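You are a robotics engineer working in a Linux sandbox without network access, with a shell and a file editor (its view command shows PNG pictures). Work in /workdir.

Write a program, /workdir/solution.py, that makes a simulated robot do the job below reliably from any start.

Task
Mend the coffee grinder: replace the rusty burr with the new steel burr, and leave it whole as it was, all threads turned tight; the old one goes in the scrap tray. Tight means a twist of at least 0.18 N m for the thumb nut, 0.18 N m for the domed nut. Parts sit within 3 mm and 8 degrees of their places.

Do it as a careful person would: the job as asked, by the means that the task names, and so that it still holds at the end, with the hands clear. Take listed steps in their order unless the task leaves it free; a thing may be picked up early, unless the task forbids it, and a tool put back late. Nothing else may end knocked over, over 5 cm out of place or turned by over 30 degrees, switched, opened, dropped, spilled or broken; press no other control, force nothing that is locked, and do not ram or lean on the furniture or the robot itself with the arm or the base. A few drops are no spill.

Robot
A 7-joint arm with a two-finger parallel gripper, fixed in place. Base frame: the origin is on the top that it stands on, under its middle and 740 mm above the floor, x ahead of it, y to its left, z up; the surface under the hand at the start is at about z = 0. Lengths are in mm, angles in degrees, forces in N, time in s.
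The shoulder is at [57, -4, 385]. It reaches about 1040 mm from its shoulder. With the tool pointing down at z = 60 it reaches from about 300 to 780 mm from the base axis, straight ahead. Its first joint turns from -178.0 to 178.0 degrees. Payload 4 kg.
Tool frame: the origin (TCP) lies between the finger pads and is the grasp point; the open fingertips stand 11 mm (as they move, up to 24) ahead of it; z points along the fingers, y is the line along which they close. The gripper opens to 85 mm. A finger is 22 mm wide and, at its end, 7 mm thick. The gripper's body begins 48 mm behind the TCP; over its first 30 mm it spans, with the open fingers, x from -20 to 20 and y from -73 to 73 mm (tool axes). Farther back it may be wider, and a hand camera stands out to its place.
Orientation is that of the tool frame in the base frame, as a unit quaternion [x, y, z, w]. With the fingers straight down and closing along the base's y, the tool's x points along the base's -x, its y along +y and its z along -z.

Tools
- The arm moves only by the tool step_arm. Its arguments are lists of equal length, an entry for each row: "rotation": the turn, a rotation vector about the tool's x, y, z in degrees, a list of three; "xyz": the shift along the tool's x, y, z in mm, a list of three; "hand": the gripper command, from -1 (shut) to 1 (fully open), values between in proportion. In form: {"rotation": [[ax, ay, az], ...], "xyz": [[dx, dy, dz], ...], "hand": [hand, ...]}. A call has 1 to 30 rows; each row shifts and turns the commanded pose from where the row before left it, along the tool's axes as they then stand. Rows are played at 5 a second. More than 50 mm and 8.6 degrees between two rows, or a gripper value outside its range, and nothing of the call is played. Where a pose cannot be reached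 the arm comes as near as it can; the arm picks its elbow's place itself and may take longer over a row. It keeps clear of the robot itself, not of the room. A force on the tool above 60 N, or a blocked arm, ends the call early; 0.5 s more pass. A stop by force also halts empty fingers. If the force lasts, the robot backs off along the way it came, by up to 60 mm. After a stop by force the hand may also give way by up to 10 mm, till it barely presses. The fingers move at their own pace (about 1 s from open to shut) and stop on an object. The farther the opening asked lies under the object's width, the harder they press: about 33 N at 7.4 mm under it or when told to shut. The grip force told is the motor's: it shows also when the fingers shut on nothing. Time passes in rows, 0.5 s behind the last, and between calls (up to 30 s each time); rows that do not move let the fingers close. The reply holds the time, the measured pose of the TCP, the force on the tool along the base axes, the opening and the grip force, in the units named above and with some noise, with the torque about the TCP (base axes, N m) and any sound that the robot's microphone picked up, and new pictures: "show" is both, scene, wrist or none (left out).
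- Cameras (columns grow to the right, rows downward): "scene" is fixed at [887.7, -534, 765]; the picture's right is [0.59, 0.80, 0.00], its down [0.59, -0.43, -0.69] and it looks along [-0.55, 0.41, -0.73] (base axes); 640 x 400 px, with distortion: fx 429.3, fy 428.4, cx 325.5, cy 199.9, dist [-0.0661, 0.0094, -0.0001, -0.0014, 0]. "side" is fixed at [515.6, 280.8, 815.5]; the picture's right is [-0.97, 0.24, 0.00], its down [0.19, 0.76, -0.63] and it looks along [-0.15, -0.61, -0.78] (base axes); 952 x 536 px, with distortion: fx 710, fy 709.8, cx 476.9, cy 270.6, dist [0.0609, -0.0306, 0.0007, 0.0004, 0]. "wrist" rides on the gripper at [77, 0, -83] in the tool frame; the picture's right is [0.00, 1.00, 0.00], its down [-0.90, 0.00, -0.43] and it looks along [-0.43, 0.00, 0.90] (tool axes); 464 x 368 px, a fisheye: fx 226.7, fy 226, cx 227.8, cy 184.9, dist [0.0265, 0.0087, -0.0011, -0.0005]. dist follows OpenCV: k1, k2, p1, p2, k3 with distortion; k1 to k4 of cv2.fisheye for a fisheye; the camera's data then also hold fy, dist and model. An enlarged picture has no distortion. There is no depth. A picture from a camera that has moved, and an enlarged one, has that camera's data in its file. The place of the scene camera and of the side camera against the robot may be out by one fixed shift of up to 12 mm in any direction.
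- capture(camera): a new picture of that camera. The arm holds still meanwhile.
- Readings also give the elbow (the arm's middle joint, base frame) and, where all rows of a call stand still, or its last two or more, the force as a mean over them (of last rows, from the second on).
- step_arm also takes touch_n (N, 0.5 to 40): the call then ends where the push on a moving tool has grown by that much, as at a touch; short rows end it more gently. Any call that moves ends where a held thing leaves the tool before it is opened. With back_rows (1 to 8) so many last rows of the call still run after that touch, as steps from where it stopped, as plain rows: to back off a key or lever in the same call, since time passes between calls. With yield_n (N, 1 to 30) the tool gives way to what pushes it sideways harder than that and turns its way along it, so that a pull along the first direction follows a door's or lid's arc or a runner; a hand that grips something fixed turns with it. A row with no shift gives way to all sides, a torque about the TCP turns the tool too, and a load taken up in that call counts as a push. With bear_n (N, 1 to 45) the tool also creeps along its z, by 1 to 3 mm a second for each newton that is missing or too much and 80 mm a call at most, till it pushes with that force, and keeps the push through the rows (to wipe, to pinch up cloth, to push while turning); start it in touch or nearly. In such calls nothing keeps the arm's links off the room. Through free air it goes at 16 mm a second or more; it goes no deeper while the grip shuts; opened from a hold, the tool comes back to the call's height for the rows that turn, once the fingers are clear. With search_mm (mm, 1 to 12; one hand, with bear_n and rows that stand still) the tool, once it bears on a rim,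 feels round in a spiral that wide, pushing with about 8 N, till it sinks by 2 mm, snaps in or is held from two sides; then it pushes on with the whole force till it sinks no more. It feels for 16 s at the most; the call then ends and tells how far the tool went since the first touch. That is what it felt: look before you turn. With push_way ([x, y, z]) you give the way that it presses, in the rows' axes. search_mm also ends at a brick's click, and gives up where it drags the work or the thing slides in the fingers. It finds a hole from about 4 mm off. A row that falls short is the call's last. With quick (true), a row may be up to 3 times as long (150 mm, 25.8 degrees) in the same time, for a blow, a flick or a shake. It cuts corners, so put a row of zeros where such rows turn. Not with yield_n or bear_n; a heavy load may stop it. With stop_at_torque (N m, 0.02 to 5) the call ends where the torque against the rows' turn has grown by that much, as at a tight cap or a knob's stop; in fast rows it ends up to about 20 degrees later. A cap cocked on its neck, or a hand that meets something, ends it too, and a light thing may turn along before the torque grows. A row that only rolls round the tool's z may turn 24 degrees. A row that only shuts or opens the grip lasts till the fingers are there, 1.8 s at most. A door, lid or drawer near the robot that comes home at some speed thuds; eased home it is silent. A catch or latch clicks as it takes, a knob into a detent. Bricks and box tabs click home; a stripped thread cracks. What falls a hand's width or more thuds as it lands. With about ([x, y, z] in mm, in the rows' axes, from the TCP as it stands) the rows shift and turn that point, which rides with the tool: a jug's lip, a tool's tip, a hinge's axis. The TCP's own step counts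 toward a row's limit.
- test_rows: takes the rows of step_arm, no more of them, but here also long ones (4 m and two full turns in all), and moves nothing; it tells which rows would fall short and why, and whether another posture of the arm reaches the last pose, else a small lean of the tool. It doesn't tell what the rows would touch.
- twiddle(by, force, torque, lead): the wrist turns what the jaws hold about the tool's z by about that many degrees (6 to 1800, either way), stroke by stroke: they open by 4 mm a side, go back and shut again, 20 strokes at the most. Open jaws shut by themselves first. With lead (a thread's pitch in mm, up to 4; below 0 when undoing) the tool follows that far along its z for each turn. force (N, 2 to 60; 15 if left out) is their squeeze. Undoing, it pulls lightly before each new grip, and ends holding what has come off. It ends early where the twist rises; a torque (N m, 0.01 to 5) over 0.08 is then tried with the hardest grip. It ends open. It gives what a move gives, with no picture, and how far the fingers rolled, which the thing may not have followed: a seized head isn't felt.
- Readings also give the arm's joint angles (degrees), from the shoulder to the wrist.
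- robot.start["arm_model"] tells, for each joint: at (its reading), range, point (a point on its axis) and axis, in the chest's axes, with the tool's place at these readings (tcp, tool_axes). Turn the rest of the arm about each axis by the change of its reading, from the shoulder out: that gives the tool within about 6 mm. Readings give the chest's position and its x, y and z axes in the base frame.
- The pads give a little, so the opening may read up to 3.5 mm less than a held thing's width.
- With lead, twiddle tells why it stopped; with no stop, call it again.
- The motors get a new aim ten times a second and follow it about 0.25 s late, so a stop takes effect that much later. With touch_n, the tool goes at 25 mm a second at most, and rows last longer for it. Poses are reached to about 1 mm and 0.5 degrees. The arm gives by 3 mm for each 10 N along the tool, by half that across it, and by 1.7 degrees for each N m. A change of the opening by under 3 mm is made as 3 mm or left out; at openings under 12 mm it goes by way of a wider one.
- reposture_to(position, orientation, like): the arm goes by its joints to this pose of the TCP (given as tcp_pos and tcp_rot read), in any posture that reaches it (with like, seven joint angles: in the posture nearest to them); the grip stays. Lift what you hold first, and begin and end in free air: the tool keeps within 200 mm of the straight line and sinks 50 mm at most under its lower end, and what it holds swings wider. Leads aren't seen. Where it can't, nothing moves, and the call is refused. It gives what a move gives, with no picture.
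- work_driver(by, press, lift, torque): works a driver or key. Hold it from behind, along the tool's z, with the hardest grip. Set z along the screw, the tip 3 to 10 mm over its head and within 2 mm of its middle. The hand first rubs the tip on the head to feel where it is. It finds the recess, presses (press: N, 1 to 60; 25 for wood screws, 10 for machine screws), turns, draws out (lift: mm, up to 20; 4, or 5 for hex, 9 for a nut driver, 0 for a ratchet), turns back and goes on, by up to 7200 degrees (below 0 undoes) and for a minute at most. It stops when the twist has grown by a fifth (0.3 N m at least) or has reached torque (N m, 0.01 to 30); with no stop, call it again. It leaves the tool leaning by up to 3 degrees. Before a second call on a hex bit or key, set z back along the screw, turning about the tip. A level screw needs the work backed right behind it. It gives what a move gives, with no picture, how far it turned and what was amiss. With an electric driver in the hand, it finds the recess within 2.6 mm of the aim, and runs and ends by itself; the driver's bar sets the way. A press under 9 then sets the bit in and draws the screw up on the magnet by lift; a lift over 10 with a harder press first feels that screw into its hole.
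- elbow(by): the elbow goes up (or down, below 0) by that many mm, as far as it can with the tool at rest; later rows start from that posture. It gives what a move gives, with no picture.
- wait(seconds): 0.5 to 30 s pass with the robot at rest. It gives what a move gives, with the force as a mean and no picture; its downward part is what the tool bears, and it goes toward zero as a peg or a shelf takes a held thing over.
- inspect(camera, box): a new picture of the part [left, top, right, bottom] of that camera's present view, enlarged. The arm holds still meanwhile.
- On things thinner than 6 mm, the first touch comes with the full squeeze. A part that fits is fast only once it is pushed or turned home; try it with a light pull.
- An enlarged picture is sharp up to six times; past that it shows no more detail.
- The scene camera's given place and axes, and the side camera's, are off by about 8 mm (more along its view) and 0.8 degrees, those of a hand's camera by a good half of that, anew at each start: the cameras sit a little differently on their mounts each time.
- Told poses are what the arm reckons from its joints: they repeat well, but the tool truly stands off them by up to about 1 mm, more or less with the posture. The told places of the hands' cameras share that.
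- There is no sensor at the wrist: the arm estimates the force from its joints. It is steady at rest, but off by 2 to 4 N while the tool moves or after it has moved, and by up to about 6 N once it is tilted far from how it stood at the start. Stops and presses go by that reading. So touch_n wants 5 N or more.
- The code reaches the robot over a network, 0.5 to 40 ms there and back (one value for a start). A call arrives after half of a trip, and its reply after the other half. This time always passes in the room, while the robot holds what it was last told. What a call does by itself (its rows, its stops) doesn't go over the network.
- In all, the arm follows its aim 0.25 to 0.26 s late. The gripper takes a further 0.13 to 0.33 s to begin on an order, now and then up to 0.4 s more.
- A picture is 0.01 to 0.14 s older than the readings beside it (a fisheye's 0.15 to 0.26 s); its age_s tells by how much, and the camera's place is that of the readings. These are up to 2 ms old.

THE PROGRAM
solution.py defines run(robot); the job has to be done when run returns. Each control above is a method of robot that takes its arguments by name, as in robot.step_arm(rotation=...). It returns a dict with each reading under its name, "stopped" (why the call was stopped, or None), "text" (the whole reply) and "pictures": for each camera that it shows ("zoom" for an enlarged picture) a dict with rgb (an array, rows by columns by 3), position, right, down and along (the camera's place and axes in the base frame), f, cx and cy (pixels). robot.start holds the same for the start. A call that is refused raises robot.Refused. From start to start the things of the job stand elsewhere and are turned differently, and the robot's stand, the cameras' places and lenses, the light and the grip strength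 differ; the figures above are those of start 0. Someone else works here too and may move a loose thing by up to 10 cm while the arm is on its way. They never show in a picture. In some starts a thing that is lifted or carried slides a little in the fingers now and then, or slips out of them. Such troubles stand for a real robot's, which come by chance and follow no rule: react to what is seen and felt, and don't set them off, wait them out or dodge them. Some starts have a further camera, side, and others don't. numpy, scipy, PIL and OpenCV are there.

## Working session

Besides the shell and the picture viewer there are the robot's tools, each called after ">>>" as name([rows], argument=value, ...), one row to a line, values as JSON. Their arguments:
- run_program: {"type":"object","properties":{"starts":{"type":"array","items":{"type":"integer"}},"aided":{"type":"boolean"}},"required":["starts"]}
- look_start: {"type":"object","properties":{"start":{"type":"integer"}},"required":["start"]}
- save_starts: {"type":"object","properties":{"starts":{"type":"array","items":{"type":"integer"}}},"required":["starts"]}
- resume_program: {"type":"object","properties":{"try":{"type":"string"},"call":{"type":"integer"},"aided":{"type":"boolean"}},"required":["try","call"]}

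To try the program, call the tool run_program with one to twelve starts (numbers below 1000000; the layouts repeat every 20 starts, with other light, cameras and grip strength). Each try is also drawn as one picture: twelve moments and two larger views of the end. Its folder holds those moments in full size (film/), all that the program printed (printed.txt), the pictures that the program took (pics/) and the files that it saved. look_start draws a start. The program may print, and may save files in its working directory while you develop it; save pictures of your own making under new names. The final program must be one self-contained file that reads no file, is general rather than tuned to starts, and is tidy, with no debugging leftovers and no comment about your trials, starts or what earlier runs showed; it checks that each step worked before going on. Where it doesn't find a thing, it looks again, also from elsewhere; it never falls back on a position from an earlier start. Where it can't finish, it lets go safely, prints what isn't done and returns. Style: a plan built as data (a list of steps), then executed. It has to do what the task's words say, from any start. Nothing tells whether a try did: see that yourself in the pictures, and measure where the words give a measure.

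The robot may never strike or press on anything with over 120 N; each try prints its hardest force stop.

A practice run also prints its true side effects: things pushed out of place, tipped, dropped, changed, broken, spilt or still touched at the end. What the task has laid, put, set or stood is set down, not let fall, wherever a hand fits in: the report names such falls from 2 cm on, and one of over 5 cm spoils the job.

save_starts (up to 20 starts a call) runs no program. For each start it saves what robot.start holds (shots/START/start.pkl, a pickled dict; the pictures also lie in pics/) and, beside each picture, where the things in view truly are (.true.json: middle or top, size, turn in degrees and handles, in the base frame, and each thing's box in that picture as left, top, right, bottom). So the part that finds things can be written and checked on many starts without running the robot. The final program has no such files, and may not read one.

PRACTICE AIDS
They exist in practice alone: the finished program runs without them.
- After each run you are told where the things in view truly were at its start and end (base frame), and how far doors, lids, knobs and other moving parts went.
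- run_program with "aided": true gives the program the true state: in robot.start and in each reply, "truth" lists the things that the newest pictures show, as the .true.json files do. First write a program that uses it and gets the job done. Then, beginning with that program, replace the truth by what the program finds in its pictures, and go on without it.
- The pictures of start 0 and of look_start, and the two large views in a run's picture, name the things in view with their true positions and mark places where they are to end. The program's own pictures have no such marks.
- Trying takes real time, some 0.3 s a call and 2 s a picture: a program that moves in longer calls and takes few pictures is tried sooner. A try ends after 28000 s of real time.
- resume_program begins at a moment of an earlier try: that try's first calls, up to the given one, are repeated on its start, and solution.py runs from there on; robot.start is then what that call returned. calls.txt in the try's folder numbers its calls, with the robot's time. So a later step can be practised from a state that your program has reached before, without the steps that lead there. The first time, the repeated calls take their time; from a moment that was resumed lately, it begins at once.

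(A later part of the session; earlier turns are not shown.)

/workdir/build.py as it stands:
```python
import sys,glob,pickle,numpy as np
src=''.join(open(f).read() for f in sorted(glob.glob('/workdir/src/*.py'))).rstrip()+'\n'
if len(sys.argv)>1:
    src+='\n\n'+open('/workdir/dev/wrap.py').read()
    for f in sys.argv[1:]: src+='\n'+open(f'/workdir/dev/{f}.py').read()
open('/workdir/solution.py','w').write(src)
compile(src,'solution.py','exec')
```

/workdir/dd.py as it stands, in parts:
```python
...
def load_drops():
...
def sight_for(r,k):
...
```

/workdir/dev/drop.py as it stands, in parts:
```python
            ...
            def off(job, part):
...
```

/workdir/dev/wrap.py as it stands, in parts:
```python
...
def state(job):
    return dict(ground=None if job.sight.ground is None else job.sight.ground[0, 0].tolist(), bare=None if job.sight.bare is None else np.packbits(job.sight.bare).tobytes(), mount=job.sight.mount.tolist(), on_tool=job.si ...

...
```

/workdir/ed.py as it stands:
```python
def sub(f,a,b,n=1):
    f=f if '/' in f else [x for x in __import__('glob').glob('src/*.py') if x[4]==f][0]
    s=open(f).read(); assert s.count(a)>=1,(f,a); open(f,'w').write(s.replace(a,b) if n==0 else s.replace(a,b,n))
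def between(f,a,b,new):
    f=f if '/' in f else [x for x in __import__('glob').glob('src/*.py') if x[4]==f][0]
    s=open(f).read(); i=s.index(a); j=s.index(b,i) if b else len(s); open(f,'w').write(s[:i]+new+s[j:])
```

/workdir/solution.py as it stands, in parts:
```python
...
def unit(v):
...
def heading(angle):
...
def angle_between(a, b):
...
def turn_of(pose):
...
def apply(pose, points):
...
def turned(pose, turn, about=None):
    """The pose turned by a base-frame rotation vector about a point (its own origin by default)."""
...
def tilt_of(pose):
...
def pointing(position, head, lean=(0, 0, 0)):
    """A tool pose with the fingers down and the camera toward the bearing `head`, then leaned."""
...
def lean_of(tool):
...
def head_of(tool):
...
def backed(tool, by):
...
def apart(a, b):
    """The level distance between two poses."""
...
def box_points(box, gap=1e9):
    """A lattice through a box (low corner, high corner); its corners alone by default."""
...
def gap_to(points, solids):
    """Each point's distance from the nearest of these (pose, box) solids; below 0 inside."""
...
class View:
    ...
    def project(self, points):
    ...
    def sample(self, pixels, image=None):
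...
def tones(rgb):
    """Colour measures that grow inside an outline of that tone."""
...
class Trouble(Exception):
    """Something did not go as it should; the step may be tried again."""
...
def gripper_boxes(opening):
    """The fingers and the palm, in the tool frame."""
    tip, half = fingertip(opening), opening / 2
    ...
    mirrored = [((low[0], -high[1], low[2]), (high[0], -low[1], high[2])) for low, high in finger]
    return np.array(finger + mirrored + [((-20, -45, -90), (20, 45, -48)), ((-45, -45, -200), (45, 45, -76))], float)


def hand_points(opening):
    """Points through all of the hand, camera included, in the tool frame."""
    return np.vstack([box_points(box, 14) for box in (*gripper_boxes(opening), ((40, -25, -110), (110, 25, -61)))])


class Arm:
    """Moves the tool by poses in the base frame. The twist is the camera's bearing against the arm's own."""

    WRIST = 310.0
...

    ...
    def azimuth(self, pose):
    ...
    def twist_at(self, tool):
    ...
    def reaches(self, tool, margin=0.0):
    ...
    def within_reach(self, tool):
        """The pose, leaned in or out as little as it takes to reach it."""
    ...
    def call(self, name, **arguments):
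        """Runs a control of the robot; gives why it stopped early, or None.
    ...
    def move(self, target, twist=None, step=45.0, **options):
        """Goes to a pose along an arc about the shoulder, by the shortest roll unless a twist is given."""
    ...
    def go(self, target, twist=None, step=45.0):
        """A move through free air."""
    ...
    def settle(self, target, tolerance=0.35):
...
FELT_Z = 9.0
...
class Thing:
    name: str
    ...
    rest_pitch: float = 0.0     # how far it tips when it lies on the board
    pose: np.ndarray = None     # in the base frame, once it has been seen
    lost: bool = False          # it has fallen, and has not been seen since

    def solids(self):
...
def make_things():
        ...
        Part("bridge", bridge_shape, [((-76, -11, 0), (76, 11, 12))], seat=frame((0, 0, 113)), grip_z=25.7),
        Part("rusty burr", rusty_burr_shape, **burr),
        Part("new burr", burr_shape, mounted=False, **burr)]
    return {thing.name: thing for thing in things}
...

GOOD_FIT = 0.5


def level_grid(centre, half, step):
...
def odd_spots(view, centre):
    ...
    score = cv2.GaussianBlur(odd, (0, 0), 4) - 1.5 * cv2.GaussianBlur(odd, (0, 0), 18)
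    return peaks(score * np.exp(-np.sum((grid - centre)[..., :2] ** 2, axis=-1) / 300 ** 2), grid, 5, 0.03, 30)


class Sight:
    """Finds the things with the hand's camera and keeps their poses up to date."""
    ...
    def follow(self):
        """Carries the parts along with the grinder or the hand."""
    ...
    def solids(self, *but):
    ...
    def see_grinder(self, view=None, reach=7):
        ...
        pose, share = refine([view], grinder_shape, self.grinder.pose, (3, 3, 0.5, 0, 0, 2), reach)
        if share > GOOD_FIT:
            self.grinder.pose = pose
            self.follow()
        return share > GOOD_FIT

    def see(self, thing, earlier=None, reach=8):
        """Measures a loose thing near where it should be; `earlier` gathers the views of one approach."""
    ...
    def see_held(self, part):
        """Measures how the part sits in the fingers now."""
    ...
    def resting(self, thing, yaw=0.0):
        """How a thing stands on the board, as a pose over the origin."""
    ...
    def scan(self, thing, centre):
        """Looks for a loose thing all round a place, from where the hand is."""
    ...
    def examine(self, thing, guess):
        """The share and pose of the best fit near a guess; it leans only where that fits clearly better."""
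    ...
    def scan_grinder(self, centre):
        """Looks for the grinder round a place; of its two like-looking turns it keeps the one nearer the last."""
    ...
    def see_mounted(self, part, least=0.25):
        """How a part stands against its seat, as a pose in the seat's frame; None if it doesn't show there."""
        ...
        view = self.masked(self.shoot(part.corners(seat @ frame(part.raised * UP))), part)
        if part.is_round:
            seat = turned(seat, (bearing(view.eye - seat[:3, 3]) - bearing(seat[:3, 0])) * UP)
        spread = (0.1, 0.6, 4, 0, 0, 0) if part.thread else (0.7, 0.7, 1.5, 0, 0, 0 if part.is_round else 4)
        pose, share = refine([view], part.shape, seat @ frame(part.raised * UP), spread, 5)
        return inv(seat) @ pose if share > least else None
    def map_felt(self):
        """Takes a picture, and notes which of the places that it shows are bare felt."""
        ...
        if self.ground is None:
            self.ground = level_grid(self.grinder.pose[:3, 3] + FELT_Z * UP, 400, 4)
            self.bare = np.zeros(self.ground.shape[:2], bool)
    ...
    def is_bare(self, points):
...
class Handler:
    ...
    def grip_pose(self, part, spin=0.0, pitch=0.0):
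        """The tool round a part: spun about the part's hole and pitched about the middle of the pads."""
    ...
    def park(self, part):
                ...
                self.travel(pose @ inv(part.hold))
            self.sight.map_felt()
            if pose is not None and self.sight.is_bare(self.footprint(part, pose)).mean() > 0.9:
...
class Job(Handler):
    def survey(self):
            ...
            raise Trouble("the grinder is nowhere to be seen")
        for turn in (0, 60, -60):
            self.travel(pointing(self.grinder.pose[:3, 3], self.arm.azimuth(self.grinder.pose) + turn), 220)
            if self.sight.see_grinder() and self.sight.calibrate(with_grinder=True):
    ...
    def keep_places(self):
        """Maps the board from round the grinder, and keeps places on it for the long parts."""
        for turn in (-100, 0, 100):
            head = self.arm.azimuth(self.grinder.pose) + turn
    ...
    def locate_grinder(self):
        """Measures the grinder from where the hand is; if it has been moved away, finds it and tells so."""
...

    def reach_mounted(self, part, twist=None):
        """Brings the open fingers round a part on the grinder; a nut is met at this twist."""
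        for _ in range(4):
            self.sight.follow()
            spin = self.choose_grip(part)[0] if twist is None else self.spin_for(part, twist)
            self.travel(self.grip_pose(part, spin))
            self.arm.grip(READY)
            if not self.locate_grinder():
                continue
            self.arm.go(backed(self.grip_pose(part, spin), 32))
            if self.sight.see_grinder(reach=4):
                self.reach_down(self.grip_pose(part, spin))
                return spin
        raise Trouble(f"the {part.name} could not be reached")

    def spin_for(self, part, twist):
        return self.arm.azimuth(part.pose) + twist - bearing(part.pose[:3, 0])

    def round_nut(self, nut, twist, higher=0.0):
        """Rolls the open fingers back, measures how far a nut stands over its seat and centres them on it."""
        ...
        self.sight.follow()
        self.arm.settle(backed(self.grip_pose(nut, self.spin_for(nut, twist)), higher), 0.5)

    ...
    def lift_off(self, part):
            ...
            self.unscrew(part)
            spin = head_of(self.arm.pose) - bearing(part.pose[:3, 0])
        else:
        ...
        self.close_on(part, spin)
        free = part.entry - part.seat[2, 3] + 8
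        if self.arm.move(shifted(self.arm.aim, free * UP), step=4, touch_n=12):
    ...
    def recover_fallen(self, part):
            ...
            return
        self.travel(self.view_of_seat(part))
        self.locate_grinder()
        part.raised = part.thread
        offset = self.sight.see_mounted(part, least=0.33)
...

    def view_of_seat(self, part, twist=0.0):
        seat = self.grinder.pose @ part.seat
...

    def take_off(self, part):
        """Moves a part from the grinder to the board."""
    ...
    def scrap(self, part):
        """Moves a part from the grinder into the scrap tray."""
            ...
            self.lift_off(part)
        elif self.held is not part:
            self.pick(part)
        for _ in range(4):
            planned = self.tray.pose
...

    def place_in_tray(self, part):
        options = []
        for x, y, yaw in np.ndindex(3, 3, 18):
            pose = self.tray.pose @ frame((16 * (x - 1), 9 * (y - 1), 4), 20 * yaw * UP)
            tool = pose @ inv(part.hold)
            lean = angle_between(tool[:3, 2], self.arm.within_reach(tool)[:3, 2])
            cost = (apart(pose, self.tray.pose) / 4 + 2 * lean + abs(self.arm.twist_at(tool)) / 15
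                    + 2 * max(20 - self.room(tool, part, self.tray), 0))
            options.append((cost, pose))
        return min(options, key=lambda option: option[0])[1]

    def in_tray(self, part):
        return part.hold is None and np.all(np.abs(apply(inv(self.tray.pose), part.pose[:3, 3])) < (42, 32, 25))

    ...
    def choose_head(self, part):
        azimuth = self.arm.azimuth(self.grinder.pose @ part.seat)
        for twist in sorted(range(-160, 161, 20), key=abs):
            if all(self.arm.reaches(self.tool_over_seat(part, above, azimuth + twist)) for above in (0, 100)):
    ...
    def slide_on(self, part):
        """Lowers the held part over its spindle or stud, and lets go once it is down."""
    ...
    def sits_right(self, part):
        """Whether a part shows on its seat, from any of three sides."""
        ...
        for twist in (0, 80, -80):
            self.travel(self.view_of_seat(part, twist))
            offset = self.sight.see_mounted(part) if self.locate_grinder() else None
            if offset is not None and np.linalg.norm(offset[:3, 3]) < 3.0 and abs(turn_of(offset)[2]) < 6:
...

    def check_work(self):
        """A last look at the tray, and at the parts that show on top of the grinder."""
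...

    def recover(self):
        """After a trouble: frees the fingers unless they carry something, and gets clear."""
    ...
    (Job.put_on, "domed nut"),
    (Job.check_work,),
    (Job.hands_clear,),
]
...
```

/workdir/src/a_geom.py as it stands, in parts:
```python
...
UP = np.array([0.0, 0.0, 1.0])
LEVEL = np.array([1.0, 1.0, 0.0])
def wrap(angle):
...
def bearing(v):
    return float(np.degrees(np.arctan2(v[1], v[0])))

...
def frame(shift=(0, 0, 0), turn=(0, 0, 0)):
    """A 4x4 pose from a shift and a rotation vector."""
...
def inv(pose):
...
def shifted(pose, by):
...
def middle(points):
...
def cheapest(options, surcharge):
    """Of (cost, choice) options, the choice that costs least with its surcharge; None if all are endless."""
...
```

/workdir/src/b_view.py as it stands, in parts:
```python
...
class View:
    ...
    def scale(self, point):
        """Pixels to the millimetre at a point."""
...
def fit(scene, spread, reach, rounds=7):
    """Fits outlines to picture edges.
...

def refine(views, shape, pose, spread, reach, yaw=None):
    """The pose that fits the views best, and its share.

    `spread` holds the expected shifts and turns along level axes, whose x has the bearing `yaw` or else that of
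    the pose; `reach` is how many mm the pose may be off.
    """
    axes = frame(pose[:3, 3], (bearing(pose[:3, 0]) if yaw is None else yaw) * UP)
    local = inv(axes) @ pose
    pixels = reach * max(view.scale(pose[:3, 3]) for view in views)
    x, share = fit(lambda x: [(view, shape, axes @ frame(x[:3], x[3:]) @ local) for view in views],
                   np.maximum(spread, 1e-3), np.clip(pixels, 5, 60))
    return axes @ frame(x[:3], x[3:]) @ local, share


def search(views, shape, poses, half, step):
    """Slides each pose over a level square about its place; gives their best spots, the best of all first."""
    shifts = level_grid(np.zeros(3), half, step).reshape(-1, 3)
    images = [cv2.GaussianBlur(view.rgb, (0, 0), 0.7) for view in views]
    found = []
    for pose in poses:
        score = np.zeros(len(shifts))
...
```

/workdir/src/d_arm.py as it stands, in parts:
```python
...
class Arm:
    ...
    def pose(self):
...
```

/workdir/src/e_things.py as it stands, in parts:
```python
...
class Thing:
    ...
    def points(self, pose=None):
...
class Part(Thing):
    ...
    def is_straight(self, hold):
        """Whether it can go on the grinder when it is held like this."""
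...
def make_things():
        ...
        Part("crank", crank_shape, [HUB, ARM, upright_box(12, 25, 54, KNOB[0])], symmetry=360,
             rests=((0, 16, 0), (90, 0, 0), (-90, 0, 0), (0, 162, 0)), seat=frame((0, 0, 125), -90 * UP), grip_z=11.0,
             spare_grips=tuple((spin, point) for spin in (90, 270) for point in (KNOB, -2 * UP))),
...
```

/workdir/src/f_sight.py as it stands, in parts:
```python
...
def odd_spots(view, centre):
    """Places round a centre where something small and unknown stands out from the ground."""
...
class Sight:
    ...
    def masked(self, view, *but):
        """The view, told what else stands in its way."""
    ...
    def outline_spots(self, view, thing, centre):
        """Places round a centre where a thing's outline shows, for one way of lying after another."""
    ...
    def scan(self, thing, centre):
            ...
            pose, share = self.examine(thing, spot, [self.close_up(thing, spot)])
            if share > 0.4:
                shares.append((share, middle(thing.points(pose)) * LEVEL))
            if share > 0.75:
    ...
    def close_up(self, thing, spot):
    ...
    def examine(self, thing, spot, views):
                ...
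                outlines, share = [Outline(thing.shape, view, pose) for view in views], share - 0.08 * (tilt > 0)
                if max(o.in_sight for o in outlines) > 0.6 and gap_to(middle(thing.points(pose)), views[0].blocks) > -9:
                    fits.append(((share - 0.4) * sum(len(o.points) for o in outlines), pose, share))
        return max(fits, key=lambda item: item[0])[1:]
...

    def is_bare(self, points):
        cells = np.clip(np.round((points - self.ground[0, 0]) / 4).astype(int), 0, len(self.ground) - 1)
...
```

```bash
cd /workdir && cat > /tmp/p8.py <<'EOF'
from ed import *
sub('e','(0, 162, 0)','(0, -162, 0)')
between('b','def refine(','def search(','''def refine(views, shape, pose, spread, reach, yaw=None):
    """The pose that fits the views best, and its share; earlier views may be a little off against the last.

    `spread` holds the expected shifts and turns along level axes, whose x has the bearing `yaw` or else that of
    the pose; `reach` is how many mm the pose may be off.
    """
    axes = frame(pose[:3, 3], (bearing(pose[:3, 0]) if yaw is None else yaw) * UP)
    local = inv(axes) @ pose

    def scene(x):
        moved = axes @ frame(x[:3], x[3:6]) @ local
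        slips = [*x[6:].reshape(-1, 2), (0, 0)]
        return [(view, shape, shifted(moved, (*slip, 0))) for view, slip in zip(views, slips)]

    pixels = reach * max(view.scale(pose[:3, 3]) for view in views)
    x, share = fit(scene, [*np.maximum(spread, 1e-3), *[0.2, 0.2] * (len(views) - 1)], np.clip(pixels, 5, 60))
    return scene(x)[-1][2], share


''')
EOF
PYTHONPATH=/workdir python3 /tmp/p8.py; time OMP_NUM_THREADS=1 timeout 570 python3 t18.py | paste - -
```

```text
0 domed  T0 | t0 q0.78 e6 | t5 q0.73 e2 3s	1 crank T90 | t90 q0.91 e2 | t90 q0.90 e3 10s
2 first  T0 | t0 q0.85 e1 | t0 q0.83 e3 3s	3 second T0 | t9 q0.87 e2 | t0 q0.86 e2 3s
5 rusty  T0 | t0 q0.95 e2 | t0 q0.94 e2 2s	6 new bu T0 | t0 q0.90 e1 | t0 q0.95 e2 2s
7 first  T0 | t0 q0.83 e1 | t0 q0.82 e2 3s	8 domed  T89 | t90 q0.80 e1 | t90 q0.67 e1 3s
9 new bu T102 | t102 q0.68 e1 | t102 q0.71 e2 2s	10 domed  T89 | t90 q0.73 e5 | t90 q0.63 e2 3s
11 crank T162 | t162 q0.94 e4 | t162 q0.95 e3 10s	12 first  T32 | t30 q0.79 e2 | t30 q0.74 e1 3s
13 second T0 | t9 q0.91 e2 | t0 q0.83 e1 3s	14 bridge T0 | t0 q0.60 e1 | t0 q0.75 e1 1s
16 second T0 | t0 q0.87 e1 | t0 q0.85 e2 3s	18 first  T0 | t0 q0.84 e1 | t0 q0.82 e1 3s
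19 second T180 | t180 q0.92 e1 | t180 q0.84 e1 3s	20 bridge T0 | t0 q0.62 e1 | t0 q0.78 e1 1s
21 rusty  T102 | t102 q0.81 e1 | t102 q0.79 e1 2s	22 new bu T102 | t102 q0.74 e1 | t102 q0.76 e1 2s
23 crank T75 | t90 q0.83 e3 | t77 q0.78 e2 9s	24 first  T180 | t178 q0.91 e2 | t180 q0.84 e1 3s
25 second T0 | t8 q0.92 e2 | t0 q0.83 e1 3s	26 bridge T0 | t0 q0.51 e0 | t0 q0.69 e1 1s
27 rusty  T87 | none | none 2s	28 new bu T102 | t102 q0.59 e1 | *t102 q0.46 e1 2s
29 second T0 | t0 q0.89 e1 | t0 q0.85 e1 3s	30 domed  T180 | t180 q0.73 e2 | t180 q0.71 e1 3s
32 first  T90 | t88 q0.65 e9 | t90 q0.68 e2 3s	33 second T90 | t90 q0.73 e1 | t90 q0.71 e1 3s
34 bridge T0 | t0 q0.48 e1 | t0 q0.69 e1 1s	35 rusty  T0 | t0 q0.94 e1 | t0 q0.94 e1 2s
36 new bu T81 | t102 q0.54 e12 | none 2s	37 crank T90 | t90 q0.79 e2 | t90 q0.79 e3 9s
38 second T180 | t180 q0.88 e2 | t180 q0.88 e1 3s	39 bridge T0 | t0 q0.58 e1 | t0 q0.74 e1 1s
40 rusty  T0 | t0 q1.00 e1 | t0 q0.99 e1 2s	41 new bu T0 | t0 q0.95 e1 | t0 q0.98 e0 2s
42 new bu T102 | t102 q0.66 e1 | t102 q0.71 e1 2s	43 domed  T45 | t30 q0.85 e3 | *t30 q0.67 e1 3s
45 first  T180 | t180 q0.91 e1 | t180 q0.86 e1 3s	46 second T0 | t0 q0.90 e1 | t0 q0.85 e1 3s
47 bridge T0 | t0 q0.56 e1 | t0 q0.72 e1 1s	48 rusty  T87 | none | t87 q0.78 e0 2s
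49 new bu T0 | t0 q0.91 e1 | t0 q0.94 e1 2s	50 second T0 | t0 q0.92 e1 | t0 q0.86 e1 3s
51 new bu T102 | t102 q0.66 e1 | t102 q0.71 e1 2s	52 domed  T0 | t0 q0.63 e6 | t0 q0.58 e2 3s
53 crank T162 | t162 q0.96 e2 | t162 q0.91 e3 10s	54 second T180 | t180 q0.92 e1 | t180 q0.89 e1 3s
57 new bu T0 | t0 q0.77 e0 | t0 q0.87 e0 2s	58 domed  T89 | t90 q0.66 e3 | t90 q0.57 e1 3s
59 new bu T0 | t0 q0.85 e1 | t0 q0.91 e1 2s	61 first  T180 | t180 q0.92 e2 | t180 q0.81 e3 3s
62 bridge T0 | t15 q0.59 e4 | t0 q0.75 e3 1s	63 rusty  T102 | t102 q0.85 e4 | t102 q0.83 e3 2s
65 crank T90 | t90 q0.84 e2 | t90 q0.78 e2 9s	66 bridge T0 | t0 q0.62 e1 | t0 q0.86 e1 1s
67 rusty  T0 | t0 q1.00 e1 | t0 q0.99 e1 2s	68 new bu T102 | t102 q0.76 e1 | t102 q0.81 e1 2s
real	2m9.288s
user	4m5.041s
sys	0m6.388s
```

```bash
cd /workdir && cat > t20.py <<'EOF'
from dd import *
import sys,time
from multiprocessing import Pool
D=load_drops(); cv2.setNumThreads(1)
def one(i):
    r=D[i]; S,th,c=sight_for(r,0); v=r['v'][0]; t=time.time()
    centre=c+[60,-50,0]
    spots=odd_spots(S.masked(v,th),centre) if th.is_round else S.outline_spots(v,th,centre)
    res='MISS'
    for n,s in enumerate(spots):
        d=np.linalg.norm((s-c)[:2])
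        if d<28: res=f'#{n} {d:.0f}'; break
    return f"{i} {r['part'][:3]} T{r['truth']['tilt']} {res}"+(f" {time.time()-t:.0f}s" if not th.is_round else '')
ids=[i for i,r in enumerate(D) if r['truth']['centre'][2]<40 and i not in (55,4,14,20,39,47,62) and (len(sys.argv)>1 or r['part'] not in ('crank','bridge'))]
print(' | '.join(Pool(2).map(one,ids,1)))
EOF
time OMP_NUM_THREADS=1 timeout 570 python3 t20.py all
```

```text
0 dom T0 #0 0 | 1 cra T90 #2 2 10s | 2 fir T0 #0 2 | 3 sec T0 #1 4 | 5 rus T0 #0 2 | 6 new T0 #1 4 | 7 fir T0 #0 4 | 8 dom T89 #0 0 | 9 new T102 #3 14 | 10 dom T89 #0 4 | 11 cra T162 #0 4 9s | 12 fir T32 #0 4 | 13 sec T0 #0 3 | 15 rus T88 #0 17 | 16 sec T0 #0 0 | 18 fir T0 #0 4 | 19 sec T180 #0 2 | 21 rus T102 #0 4 | 22 new T102 #2 16 | 23 cra T75 #2 4 9s | 24 fir T180 #0 2 | 25 sec T0 #0 2 | 26 bri T0 #0 2 5s | 27 rus T87 #0 4 | 28 new T102 #0 8 | 29 sec T0 #0 2 | 30 dom T180 #0 6 | 32 fir T90 #0 2 | 33 sec T90 #0 3 | 34 bri T0 #0 2 5s | 35 rus T0 #0 6 | 36 new T81 #0 10 | 37 cra T90 #4 2 21s | 38 sec T180 #0 2 | 40 rus T0 #0 2 | 41 new T0 #1 2 | 42 new T102 #2 14 | 43 dom T45 #0 2 | 45 fir T180 #0 0 | 46 sec T0 #0 3 | 48 rus T87 #0 8 | 49 new T0 #0 2 | 50 sec T0 #0 2 | 51 new T102 #0 12 | 52 dom T0 #0 3 | 53 cra T162 #0 6 8s | 54 sec T180 #0 3 | 57 new T0 #0 3 | 58 dom T89 #0 0 | 59 new T0 #0 7 | 61 fir T180 #0 3 | 63 rus T102 #0 8 | 64 dom T180 #0 7 | 65 cra T90 #0 4 8s | 66 bri T0 #0 2 5s | 67 rus T0 #0 3 | 68 new T102 #4 13
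real	0m50.759s
user	1m37.570s
sys	0m1.803s
```

```bash
cd /workdir && cat > src/g_hand.py <<'EOF'
# ---------------------------------------------------------------- taking, carrying and setting down

READY = 38.0            # the opening with which the fingers go round a part
STAND_OFF = 45.0        # the fingers come and go along their own line over this length
MOST_TWIST = 165.0
HAND = hand_points(READY + 4)


def most_lean(tool):
    """How far the hand may lean close over the board: farther with its camera on the upper side."""
    return 50.0 if tool[2, 0] > 0.3 else 31.0


def standing(part, hold):
    """The turn nearest to its proper rest in which a part can be set down with this hold."""
    tool = frame(turn=part.rests[0]) @ inv(hold)
    lean = lean_of(tool)
    return turn_of(turned(tool, -unit(lean) * max(np.linalg.norm(lean) - most_lean(tool), 0)) @ hold)


class Handler:
    """Takes, carries and sets down the parts, with a look before each contact."""

    def __init__(self, robot):
        self.arm = Arm(robot, self.check_hold)
        self.things = make_things()
        self.sight = Sight(self.arm, self.things)
        self.grinder, self.tray = self.things["grinder"], self.things["scrap tray"]

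    @property
    def held(self):
        return next((part for part in self.sight.parts if part.hold is not None), None)

    def check_hold(self):
        part = self.held
        if part and self.arm.opening < part.width - 6:
            now = self.arm.pose @ part.hold
            part.pose = shifted(now, (part.pose - now)[:3, 3] / 2)
            part.hold, part.lost = None, True
            raise Trouble(f"the {part.name} slipped out of the fingers")

    def clear_height(self, tool):
        """The TCP height at which the hand and its load pass over everything."""
        lowest = apply(tool, HAND)[:, 2].min()
        if self.held is not None:
            lowest = min(lowest, self.held.points(tool @ self.held.hold)[:, 2].min())
        tops = [apply(pose, box_points(box))[:, 2].max() for pose, box in self.sight.solids(self.held)]
        return max([170.0, *tops]) + 12 + tool[2, 3] - lowest

    def over(self, tool, height=0.0):
        return shifted(tool, (max(self.clear_height(tool), height, tool[2, 3]) - tool[2, 3]) * UP)

    def rise(self):
        if self.arm.pose[2, 3] < self.clear_height(self.arm.pose) - 3:
            self.arm.go(self.arm.within_reach(self.over(self.arm.aim)), step=25)

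    def travel(self, tool, height=0.0):
        """Goes up, and across to high above this pose."""
        self.rise()
        target = self.arm.within_reach(self.over(tool, height))
        self.arm.go(target, self.arm.twist_at(target), step=45 if self.held is None else 25)
        if abs(self.arm.reading["joint angles"][2]) > 60:
            self.arm.call("elbow", by=200)

    def look_down_on(self, place, height=290.0, twist=0.0, back=40.0):
        """Brings the camera over a place; the tool stands this far back from it."""
        head = self.arm.azimuth(frame(place)) + twist
        self.travel(pointing(place * LEVEL - back * heading(head), head), height)

    def find(self, thing):
        """Looks for a thing where it was last seen, then from several places over the board."""
        last = (self.grinder if thing.pose is None else thing).pose[:3, 3].copy()
        ways = [self.arm.azimuth(self.grinder.pose) + turn for turn in (180, 90, -90, 0)]
        for place in [last] + [self.grinder.pose[:3, 3] + 150 * heading(way) for way in ways]:
            self.look_down_on(place)
            if thing is self.grinder:
                if self.sight.scan_grinder(place * LEVEL + last[2] * UP):
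                    return
            elif any(self.make_out(thing, spot) for spot in self.sight.scan(thing, place)[:2]):
                return
        raise Trouble(f"the {thing.name} is nowhere to be seen")

    def make_out(self, thing, spot):
        """Looks at a spot from three sides, to tell whether the thing lies there, and how."""
        views = []
        for twist in (-100, 100, 0):
            self.look_down_on(spot, 0, twist, 0)
            views.append(self.sight.close_up(thing, spot))
        pose, share = self.sight.examine(thing, spot, views)
        if share < FAIR_FIT:
            return False
        reverse = thing.symmetry == 180 and thing.pose is not None and pose[:3, 0] @ thing.pose[:3, 0] < 0
        thing.pose, thing.lost = pose @ frame(turn=180 * UP * reverse), False
        return True

    def crowding(self, tool, solids, least):
        """A cost for how near the hand comes to these solids, and its body to the board, on its way to this pose."""
        way = [tool] + [shifted(backed(tool, STAND_OFF), up * UP) for up in (0, 50, 100)]
        room = min(gap_to(np.vstack([apply(pose, HAND) for pose in way]), solids).min(),
                   apply(tool, HAND[HAND[:, 2] < -20])[:, 2].min() - FELT_Z)
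        return max(least + 15 - room, 0) if room > least else np.inf

    def grips(self, part):
        """All the tool poses round a part, in its frame, with the hand not too flat and the fingertips off the ground."""
        ground, tips = part.points()[:, 2].min(), box_points(((-11, -19, 23.7), (11, 19, 23.7)))
        spins = [(spin, None) for spin in range(0, 360, 15 if part.is_round else 180)]
        for spin, point in spins + list(part.spare_grips):
            most = 0 if part.mounted else 168 if part.is_round or point is not None else 28
            for pitch in range(-most, most + 1, 4):
                tool = part.pose @ part.grip(spin, pitch, point)
                if angle_between(tool[:3, 2], -UP) < most_lean(tool) and abs(tool[2, 1]) < 0.35:
                    yield inv(part.pose) @ shifted(tool, max(ground + 1.5 - apply(tool, tips)[:, 2].min(), 0) * UP)

    def grip_cost(self, part, grip):
        """Best is a grip along the part's hole; failing that, one with which it can be stood up."""
        tool, hold = part.pose @ grip, inv(grip)
        twists = [self.arm.twist_at(tool)]
        if part.is_straight(hold):
            cost = 2 * angle_between(hold[:3, 2], -UP) + 20 * (part.symmetry == 360 and hold[0, 0] < 0)
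            if not part.is_round:
                twists.append(self.arm.twist_at(self.grinder.pose @ part.seat @ grip))
        else:
            tilt = tilt_of(frame(turn=standing(part, hold)))
            cost = 100 + 4 * max(tilt - 12, 0) + 0.2 * angle_between(tool[:3, 2], -UP)
        if np.abs(twists).max() > MOST_TWIST or not all(self.arm.reaches(backed(tool, by)) for by in (0, STAND_OFF)):
            return np.inf
        return cost + abs(twists[0]) / 20 + 100 * abs(tool[2, 1])

    def choose_grip(self, part):
        """The tool pose, in the part's frame, with which the hand best reaches it and gets by its neighbours."""
        others = self.sight.solids(part)
        grip = cheapest([(self.grip_cost(part, grip), grip) for grip in self.grips(part)],
                        lambda grip: 0 if part.mounted else 2 * self.crowding(part.pose @ grip, others, 1))
        if grip is None:
            raise Trouble(f"the hand can't get at the {part.name}")
        return grip

    def close_on(self, part, grip):
        """Shuts the fingers on a part; they centre it and square it to the pads."""
        self.arm.grip(0)
        if abs(self.arm.opening - part.width + 0.7) > 3.5:
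            part.mounted, part.lost = False, True
            raise Trouble(f"the fingers did not close on the {part.name}")
        miss = inv(self.arm.pose) @ part.pose @ grip
        part.hold, part.mounted = frame(miss[:3, 3] * [1, 0, 1], turn_of(miss) * [0, 1, 0]) @ inv(grip), False

    def reach_down(self, tool):
        """The last stretch round a part, ready to stop at a touch."""
        if self.arm.move(tool, step=5, touch_n=9) and np.linalg.norm((self.arm.pose - tool)[:3, 3]) > 3:
            self.arm.go(backed(self.arm.aim, 30))
            raise Trouble("the fingers met something on their way down")

    def pick(self, part):
        """Takes a part that lies loose."""
        for _ in range(6):
            if part.lost:
                self.find(part)
            grip, planned, views = self.choose_grip(part), part.pose, []
            self.travel(backed(part.pose @ grip, STAND_OFF))
            self.arm.grip(READY)
            part.lost = not self.sight.see(part, views)
            if part.lost or apart(part.pose, planned) > 12:
                continue
            self.arm.go(backed(part.pose @ grip, STAND_OFF))
            if not self.sight.see(part, views, reach=4):
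                continue
            self.arm.go(backed(part.pose @ grip, 28))
            self.reach_down(part.pose @ grip)
            if self.sight.see(part, views, reach=4):
                self.arm.settle(part.pose @ grip)
                self.close_on(part, grip)
            self.arm.go(backed(self.arm.aim, STAND_OFF), step=25)
            if self.held is part:
                return
        raise Trouble(f"the {part.name} could not be taken")

    def fetch(self, part):
        """Takes a loose part so that it hangs straight; one that has fallen over is first stood up, turn by turn."""
        for _ in range(6):
            if self.held is not part:
                self.pick(part)
            if part.is_straight(part.hold):
                return
            self.park(part)
        raise Trouble(f"the {part.name} could not be stood up")

    def free_place(self, part):
        """The best pose on bare felt for a part, clear of all else and of the places kept for others; or None."""
        hold = inv(part.grip()) if part.hold is None else part.hold
        kept = [other for other in self.sight.parts if other is not part and other.place is not None]
        others = self.sight.solids(part) + [solid for other in kept for solid in other.solids(other.place)]
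        spots = level_grid(self.grinder.pose[:3, 3] * LEVEL, 260, 10).reshape(-1, 3)
        now, options = part.pose @ inv(hold), []
        for yaw in bearing(self.grinder.pose[:3, 0]) + np.arange(0, 360, 30 if part.is_round else 15):
            rest = self.sight.resting(part, standing(part, hold), yaw)
            outline = self.footprint(part, rest)
            bare = spots[self.sight.is_bare(outline + spots[:, None]).mean(axis=1) > 0.98]
            for spot, gap in zip(bare, gap_to(outline + bare[:, None] + 12 * UP, others).min(axis=1)):
                tool = shifted(rest, spot) @ inv(hold)
                twist = self.arm.twist_at(tool)
                if gap > 10 and abs(twist) < 140 and self.arm.reaches(tool, 12):
                    cost = apart(tool, now) + 0.6 * abs(twist - self.arm.twist_at(now)) + 8 * max(28 - gap, 0)
                    options.append((cost, shifted(rest, spot)))
        return cheapest(options, lambda pose: 8 * self.crowding(pose @ inv(hold), others, 7))

    def footprint(self, part, pose):
        """Points on the board under a part and a margin round it."""
        under = np.unique(np.round(part.points(pose) * LEVEL / 6), axis=0) * 6 + self.sight.felt_z * UP
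        return np.vstack([under + 10 * heading(way) for way in range(0, 360, 72)])

    def park(self, part):
        """Sets the held part down on a free place of the board."""
        self.rise()
        for twist in (-120, 0, 120) * 2:
            pose = self.free_place(part)
            if pose is None:
                self.look_down_on(self.grinder.pose[:3, 3], 280, twist, 0)
            else:
                self.travel(backed(pose @ inv(part.hold), STAND_OFF))
            self.sight.map_felt()
            if pose is not None and self.sight.is_bare(self.footprint(part, pose)).mean() > 0.9:
                part.place = None
                return self.set_down(part, pose)
        raise Trouble(f"there is no free place for the {part.name}")

    def set_down(self, part, pose):
        """Lowers the held part from high over this pose until it stands, lets go and looks how it lies."""
        straight = part.is_straight(part.hold)
        self.arm.go(self.arm.within_reach(backed(pose @ inv(part.hold), STAND_OFF)))
        self.sight.see_held(part)
        tool = self.arm.within_reach(pose @ inv(part.hold))
        self.arm.go(shifted(tool, 11 * UP), step=20)
        if not self.arm.move(shifted(tool, -14 * UP), step=1.5, touch_n=6):
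            raise Trouble(f"the {part.name} found nothing to stand on")
        self.let_go(part)
        part.pose = shifted(pose, (part.pose - pose)[:3, 3] * LEVEL)
        self.arm.go(backed(self.arm.aim, STAND_OFF), step=15)
        part.lost = not (straight and self.sight.see(part))
        if part.lost:
            self.find(part)

    def let_go(self, part):
        self.sight.follow()
        part.hold = None
        self.arm.grip(READY)


EOF
cat > /tmp/p9.py <<'EOF'
from ed import *
sub('f','GOOD_FIT = 0.5\n','FAIR_FIT, GOOD_FIT = 0.42, 0.5      # shares of an outline that lie on edges\n')
sub('f','if share > 0.4:\n                shares','if share > FAIR_FIT:\n                shares')
sub('f','grid, 5, 0.03, 30)','grid, 8, 0.03, 30)')
sub('f','''        if share > GOOD_FIT:
            both, joint_share = refine(views, thing.shape, pose, spread, 2)
            thing.pose = both if joint_share > 0.8 * share else pose
        return share > GOOD_FIT''','''        if share > FAIR_FIT:
            both, joint_share = refine(views, thing.shape, pose, spread, 2)
            thing.pose = both if joint_share > 0.8 * share else pose
        return share > FAIR_FIT''')
sub('f','''                if max(o.in_sight for o in outlines) > 0.6 and gap_to(middle(thing.points(pose)), views[0].blocks) > -9:
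''','''                if max(outline.in_sight for outline in outlines) > 0.6 and may_be_at(thing, pose, views):
''')
sub('f','class Sight:','''def may_be_at(thing, pose, views):
    """Whether there is room for the thing in this pose, and the colour there suits it."""
    centre = middle(thing.points(pose))
    inner = centre + 0.6 * (thing.points(pose) - centre)
    redness = np.median([tones(view.sample(view.project(inner)))["red"] for view in views])
    return thing.redness[0] < redness < thing.redness[1] and gap_to(centre, views[0].blocks) > -9


class Sight:''')
sub('e','''    pose: np.ndarray = None         # in''','''    redness: tuple = (-1.0, 1.0)    # the range in which its colour lies
    pose: np.ndarray = None         # in''')
sub('e','rusty_burr_shape, **burr','rusty_burr_shape, redness=(0.12, 1.0), **burr')
sub('e','burr_shape, mounted=False','burr_shape, redness=(-1.0, 0.12), mounted=False')
sub('d','''((-45, -45, -200), (45, 45, -76))], float)''','''((-45, -45, -200), (45, 45, -76))], float)''')
between('d','def hand_points(','class Arm:','''def hand_points(opening):
    """Points through all of the hand, its camera and the wrist, in the tool frame."""
    camera, wrist = ((40, -25, -110), (110, 25, -61)), ((-55, -55, -370), (55, 55, -200))
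    return np.vstack([box_points(box, 14) for box in (*gripper_boxes(opening), camera)] + [box_points(wrist, 30)])


''')
# ---- job
between('h','    def reach_mounted(','    def round_nut(','''    def reach_mounted(self, part, twist=None):
        """Brings the open fingers round a part on the grinder, and gives that grip; a nut is met at this twist."""
        for _ in range(4):
            self.sight.follow()
            grip = self.choose_grip(part) if twist is None else self.grip_at(part, twist)
            self.travel(part.pose @ grip)
            self.arm.grip(READY)
            if not self.locate_grinder():
                continue
            self.arm.go(backed(part.pose @ grip, 32))
            if self.sight.see_grinder(reach=4):
                self.reach_down(part.pose @ grip)
                return grip
        raise Trouble(f"the {part.name} could not be reached")

    def grip_at(self, nut, twist):
        return nut.grip(self.arm.azimuth(nut.pose) + twist - bearing(nut.pose[:3, 0]))

''')
sub('h','backed(self.grip_pose(nut, self.spin_for(nut, twist)), higher)','backed(nut.pose @ self.grip_at(nut, twist), higher)')
between('h','            spin = head_of(self.arm.pose) - bearing','        free = part.entry','''            grip = self.grip_at(part, self.arm.twist)
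        else:
            grip = self.reach_mounted(part)
            if self.sight.see_grinder(reach=3):
                self.arm.settle(part.pose @ grip)
        self.close_on(part, grip)
''')
sub('h','''        elif self.held is not part:
            self.pick(part)
        for _ in range(4):''','''        self.fetch(part)
        for _ in range(4):''')
sub('h','''            if self.held is not part:
                self.pick(part)
            self.slide_on(part)''','''            self.fetch(part)
            self.slide_on(part)''')
between('h','    def place_in_tray(','    def in_tray(','''    def place_in_tray(self, part):
        others, options = self.sight.solids(part, self.tray), []
        for x, y, yaw in product((-16, 0, 16), (-9, 0, 9), range(0, 360, 20)):
            pose = self.tray.pose @ frame((x, y, 4), yaw * UP)
            tool = pose @ inv(part.hold)
            lean = angle_between(tool[:3, 2], self.arm.within_reach(tool)[:3, 2])
            options.append((apart(pose, self.tray.pose) / 4 + 2 * lean + abs(self.arm.twist_at(tool)) / 15, pose))
        pose = cheapest(options, lambda pose: 2 * self.crowding(pose @ inv(part.hold), others, 2))
        if pose is None:
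            raise Trouble("the hand can't get at the tray")
        return pose

''')
sub('h','for twist in sorted(range(-160, 161, 20), key=abs):','for twist in sorted(range(-160, 161, 20), key=lambda twist: abs(twist - self.arm.twist)):')
sub('h','''            self.travel(pointing(self.grinder.pose[:3, 3], self.arm.azimuth(self.grinder.pose) + turn), 220)''','''            self.look_down_on(self.grinder.pose[:3, 3], 220, twist, 0)''')
sub('h','for turn in (0, 60, -60):','for twist in (0, 60, -60):')
between('h','        for turn in (-100, 0, 100):','            self.sight.map_felt()','''        for twist, back in ((-100, -30), (0, 0), (100, -30)):
            self.look_down_on(self.grinder.pose[:3, 3], 280, twist, back)
''')
between('h','    def view_of_seat(','    def take_off(','''    def look_at_seat(self, part, twist=0.0):
        self.look_down_on((self.grinder.pose @ part.seat)[:3, 3], 0, twist, 0)
        return self.locate_grinder()

''')
sub('h','''        self.travel(self.view_of_seat(part))
        self.locate_grinder()
''','''        self.look_at_seat(part)
''')
sub('h','''            self.travel(self.view_of_seat(part, twist))
            offset = self.sight.see_mounted(part) if self.locate_grinder() else None''','''            offset = self.sight.see_mounted(part) if self.look_at_seat(part, twist) else None''')
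between('h','    def check_work(','    def recover(self)','''    def check_scrapped(self, part):
        """A last look at the tray."""
        self.look_down_on(self.tray.pose[:3, 3], 0)
        if self.held is not part and not (self.sight.see(self.tray) and self.sight.see(part)):
            self.find(self.tray)
            self.find(part)
        if not self.in_tray(part):
            self.scrap(part)

    def check_seated(self, *parts):
        """A last look at parts that show on top of the grinder."""
        for part in parts:
            if not self.sits_right(part):
                raise Trouble(f"the {part.name} does not sit right")

''')
sub('h','''    (Job.check_work,),
''','''    (Job.check_scrapped, "rusty burr"),
    (Job.check_seated, "first thumb nut", "second thumb nut", "crank", "domed nut"),
''')
sub('f','''        if part.is_round:
            seat = turned(seat, (bearing(view.eye - seat[:3, 3]) - bearing(seat[:3, 0])) * UP)
''','')
sub('f','seat @ frame(part.raised * UP), spread, 5)','seat @ frame(part.raised * UP), spread, 5,\n                             bearing(view.eye - seat[:3, 3]))')
sub('f','level_grid(self.grinder.pose[:3, 3] + FELT_Z * UP, 400, 4)','level_grid(self.grinder.pose[:3, 3] + FELT_Z * UP, 400, 4)')
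EOF
PYTHONPATH=/workdir python3 /tmp/p9.py; grep -n "grip_pose\|rest_pitch\|spin_for\|\.room(\|view_of_seat\|corners" src/*.py; sed -i "s/if k not in ('shape', 'boxes', 'name')/if k in ('pose', 'lost', 'seat', 'mounted', 'raised', 'place', 'hold')/" dev/wrap.py; python3 build.py full; python3 -m pyflakes solution.py 2>&1 | head
```

```text
src/a_geom.py:110:    """A lattice through a box (low corner, high corner); its corners alone by default."""
python3.13: No module named pyflakes
```

```bash
cd /workdir && cat > /tmp/p10.py <<'EOF'
from ed import *
sub('a','    return float(np.degrees(np.arctan2(v[1], v[0])))','    return np.degrees(np.arctan2(v[..., 1], v[..., 0]))')
sub('g','''            part.mounted, part.lost = False, True
            raise Trouble(f"the fingers did not''','''            self.arm.grip(READY)
            part.mounted, part.lost = False, True
            raise Trouble(f"the fingers did not''')
between('g','        spots = level_grid(self.grinder.pose[:3, 3] * LEVEL, 260, 10)','    def footprint(','''        spots = level_grid(self.grinder.pose[:3, 3] * LEVEL, 260, 10).reshape(-1, 3)
        now, room, options = part.pose @ inv(hold), gap_to(self.sight.ground + 12 * UP, others), []
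        for yaw in bearing(self.grinder.pose[:3, 0]) + np.arange(0, 360, 15):
            rest = self.sight.resting(part, standing(part, hold), yaw)
            tool, cells = rest @ inv(hold), self.sight.cells(self.footprint(part, rest) + spots[:, None])
            gaps, twists = room[cells].min(axis=1), wrap(head_of(tool) - bearing(tool[:3, 3] + spots - self.arm.shoulder))
            costs = (np.linalg.norm(((tool - now)[:3, 3] + spots) * LEVEL, axis=1)
                     + 0.6 * np.abs(twists - self.arm.twist_at(now)) + 8 * np.maximum(28 - gaps, 0))
            free = (self.sight.bare[cells].mean(axis=1) > 0.98) & (gaps > 10) & (np.abs(twists) < 140)
            options += [(cost, shifted(rest, spot)) for cost, spot in zip(costs[free], spots[free])]
        return cheapest(options, lambda pose: 8 * self.crowding(pose @ inv(hold), others, 7)
                        if self.arm.reaches(pose @ inv(hold), 12) else np.inf)

''')
sub('g','self.sight.is_bare(self.footprint(part, pose)).mean()','self.sight.bare[self.sight.cells(self.footprint(part, pose))].mean()')
between('f','    def is_bare(',None,'''    def cells(self, points):
        """The rows and columns of the map of the felt under these points."""
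        index = np.clip(np.round((points - self.ground[0, 0]) / 4).astype(int), 0, len(self.ground) - 1)
        return index[..., 1], index[..., 0]


''')
EOF
PYTHONPATH=/workdir python3 /tmp/p10.py; cat > t21.py <<'EOF'
from dd import *
import time,sys
from multiprocessing import Pool
D=load_drops(); cv2.setNumThreads(1)
def one(i):
    r=D[i]; V={}
    for k in (1,2,3):
        S,th,c=sight_for(r,k); V[k]=S.masked(r['v'][k],th)
    pose,share=S.examine(th,c*LEVEL+[5,-4,0],list(V.values()))
    out=f"{i} {r['part'][:6]} T{r['truth']['tilt']} "
    if pose is None: return out+'unseen'
    H=Handler.__new__(Handler); H.sight=S; H.grinder=S.grinder; H.arm=Arm.__new__(Arm); H.arm.shoulder=np.array([60.,0,385])
    th.pose=pose; th.mounted=False; t=time.time()
    S.ground=level_grid(S.grinder.pose[:3,3]+9*UP,400,4); L=apply(inv(S.grinder.pose),S.ground); S.bare=(abs(L[...,0])<230)&(abs(L[...,1])<150)
    for n in range(4):
        try: g=H.choose_grip(th)
        except Trouble as e: return out+'no grip'
        tool=th.pose@g; th.hold=inv(g)
        out+=f"[pick lean {angle_between(tool[:3,2],-UP)*np.sign(tool[2,0]):.0f} tw {H.arm.twist_at(tool):.0f}"
        if th.is_straight(th.hold): return out+f' p{angle_between(th.hold[:3,2],-UP):.0f} OK] {time.time()-t:.0f}s'
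        P=H.free_place(th)
        if P is None: return out+' no place'
        tool=P@g; out+=f" put {angle_between(tool[:3,2],-UP)*np.sign(tool[2,0]):.0f} tw {H.arm.twist_at(tool):.0f} tilt {tilt_of(P):.0f} tip {apply(tool,box_points(((-11,-19,23.7),(11,19,23.7))))[:,2].min()-9:.0f}] "
        th.hold=None
        cand=[w for rest in th.rests if rest!=(0,30,0) for w in [S.resting(th,rest,y) for y in range(0,360,5)]]
        key=(lambda w:angle_between(w[:3,2],P[:3,2])) if th.is_round else (lambda w:np.linalg.norm(turn_of(inv(w)@P)))
        th.pose=shifted(min(cand,key=key),middle(th.points(P))*LEVEL)
    return out
ids=[i for i,r in enumerate(D) if r['truth']['centre'][2]<40 and i not in (55,15,64,4) and (r['truth']['tilt']>0 or i in (3,7,18,16,5))]
print('\n'.join(Pool(2).map(one,ids,1)))
EOF
time OMP_NUM_THREADS=1 timeout 570 python3 t21.py
```

```text
1 crank T90 [pick lean -30 tw 4 no place
3 second T0 no grip
5 rusty  T0 [pick lean -0 tw 15 p0 OK] 1s
7 first  T0 no grip
8 domed  T89 [pick lean 30 tw 158 put -31 tw 107 tilt 29 tip 6] [pick lean 0 tw 0 p0 OK] 1s
9 new bu T102 no grip
10 domed  T89 no grip
11 crank T162 no grip
12 first  T32 no grip
16 second T0 [pick lean 0 tw -90 p0 OK] 1s
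18 first  T0 no grip
19 second T180 [pick lean 12 tw -128 put -31 tw -122 tilt 137 tip 5] [pick lean 48 tw -34 put -31 tw -123 tilt 101 tip 4] [pick lean -30 tw 50 put 50 tw 24 tilt 14 tip 5] [pick lean 0 tw 113 p0 OK] 7s
21 rusty  T102 no grip
22 new bu T102 no grip
23 crank T75 [pick lean 45 tw 54 put -31 tw 33 tilt 15 tip -8] [pick lean -12 tw 128 p4 OK] 3s
24 first  T180 [pick lean -28 tw 101 put 50 tw 58 tilt 102 tip 2] [pick lean 15 tw 56 put 50 tw 57 tilt 42 tip 4] [pick lean 12 tw -4 p12 OK] 5s
27 rusty  T87 unseen
28 new bu T102 [pick lean 50 tw 57 put -31 tw 38 tilt 21 tip 32] [pick lean 0 tw -7 p0 OK] 1s
30 domed  T180 [pick lean -28 tw 48 put 50 tw -3 tilt 102 tip 1] [pick lean -22 tw -3 put 50 tw -4 tilt 18 tip 4] [pick lean 0 tw -94 p0 OK] 8s
32 first  T90 [pick lean 46 tw 2 put -31 tw 58 tilt 13 tip 5] [pick lean 0 tw 73 p0 OK] 1s
33 second T90 [pick lean -30 tw -98 put 50 tw -74 tilt 10 tip 3] [pick lean 0 tw -28 p0 OK] 1s
36 new bu T81 unseen
37 crank T90 [pick lean 26 tw -41 put -31 tw -68 tilt 35 tip -3] [pick lean -4 tw 11 p20 OK] 1s
38 second T180 [pick lean -28 tw -42 put 50 tw 43 tilt 102 tip 1] [pick lean 22 tw -139 put -31 tw -138 tilt 37 tip 4] [pick lean 0 tw 7 p0 OK] 7s
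42 new bu T102 [pick lean 50 tw 54 put -31 tw 51 tilt 21 tip 32] [pick lean 0 tw 2 p0 OK] 1s
43 domed  T45 [pick lean -13 tw -89 put -31 tw -100 tilt 9 tip 5] [pick lean 0 tw -102 p0 OK] 2s
45 first  T180 [pick lean -28 tw 48 put 50 tw -62 tilt 102 tip 3] [pick lean -30 tw -61 put 50 tw -62 tilt 14 tip 5] [pick lean 0 tw 46 p0 OK] 3s
48 rusty  T87 no grip
51 new bu T102 [pick lean -30 tw -75 put 50 tw -63 tilt 22 tip 31] [pick lean -8 tw -2 p8 OK] 2s
53 crank T162 [pick lean 47 tw 5 put -31 tw 41 tilt 107 tip 27] [pick lean -30 tw -135 no place
54 second T180 [pick lean 48 tw -29 put -31 tw -54 tilt 101 tip 3] [pick lean -30 tw 121 put 50 tw 95 tilt 10 tip 3] [pick lean 0 tw 2 p0 OK] 7s
58 domed  T89 [pick lean 44 tw -20 put -31 tw -97 tilt 17 tip 7] [pick lean 0 tw -24 p0 OK] 1s
61 first  T180 [pick lean 48 tw -61 put -31 tw 55 tilt 101 tip 2] [pick lean -15 tw -121 put 50 tw -123 tilt 38 tip 4] [pick lean 0 tw 88 p0 OK] 4s
63 rusty  T102 no grip
65 crank T90 [pick lean -14 tw 13 put 50 tw 3 tilt 30 tip -6] [pick lean -16 tw 81 p0 OK] 3s
68 new bu T102 no grip
real	1m53.935s
user	3m35.151s
sys	0m2.097s
```

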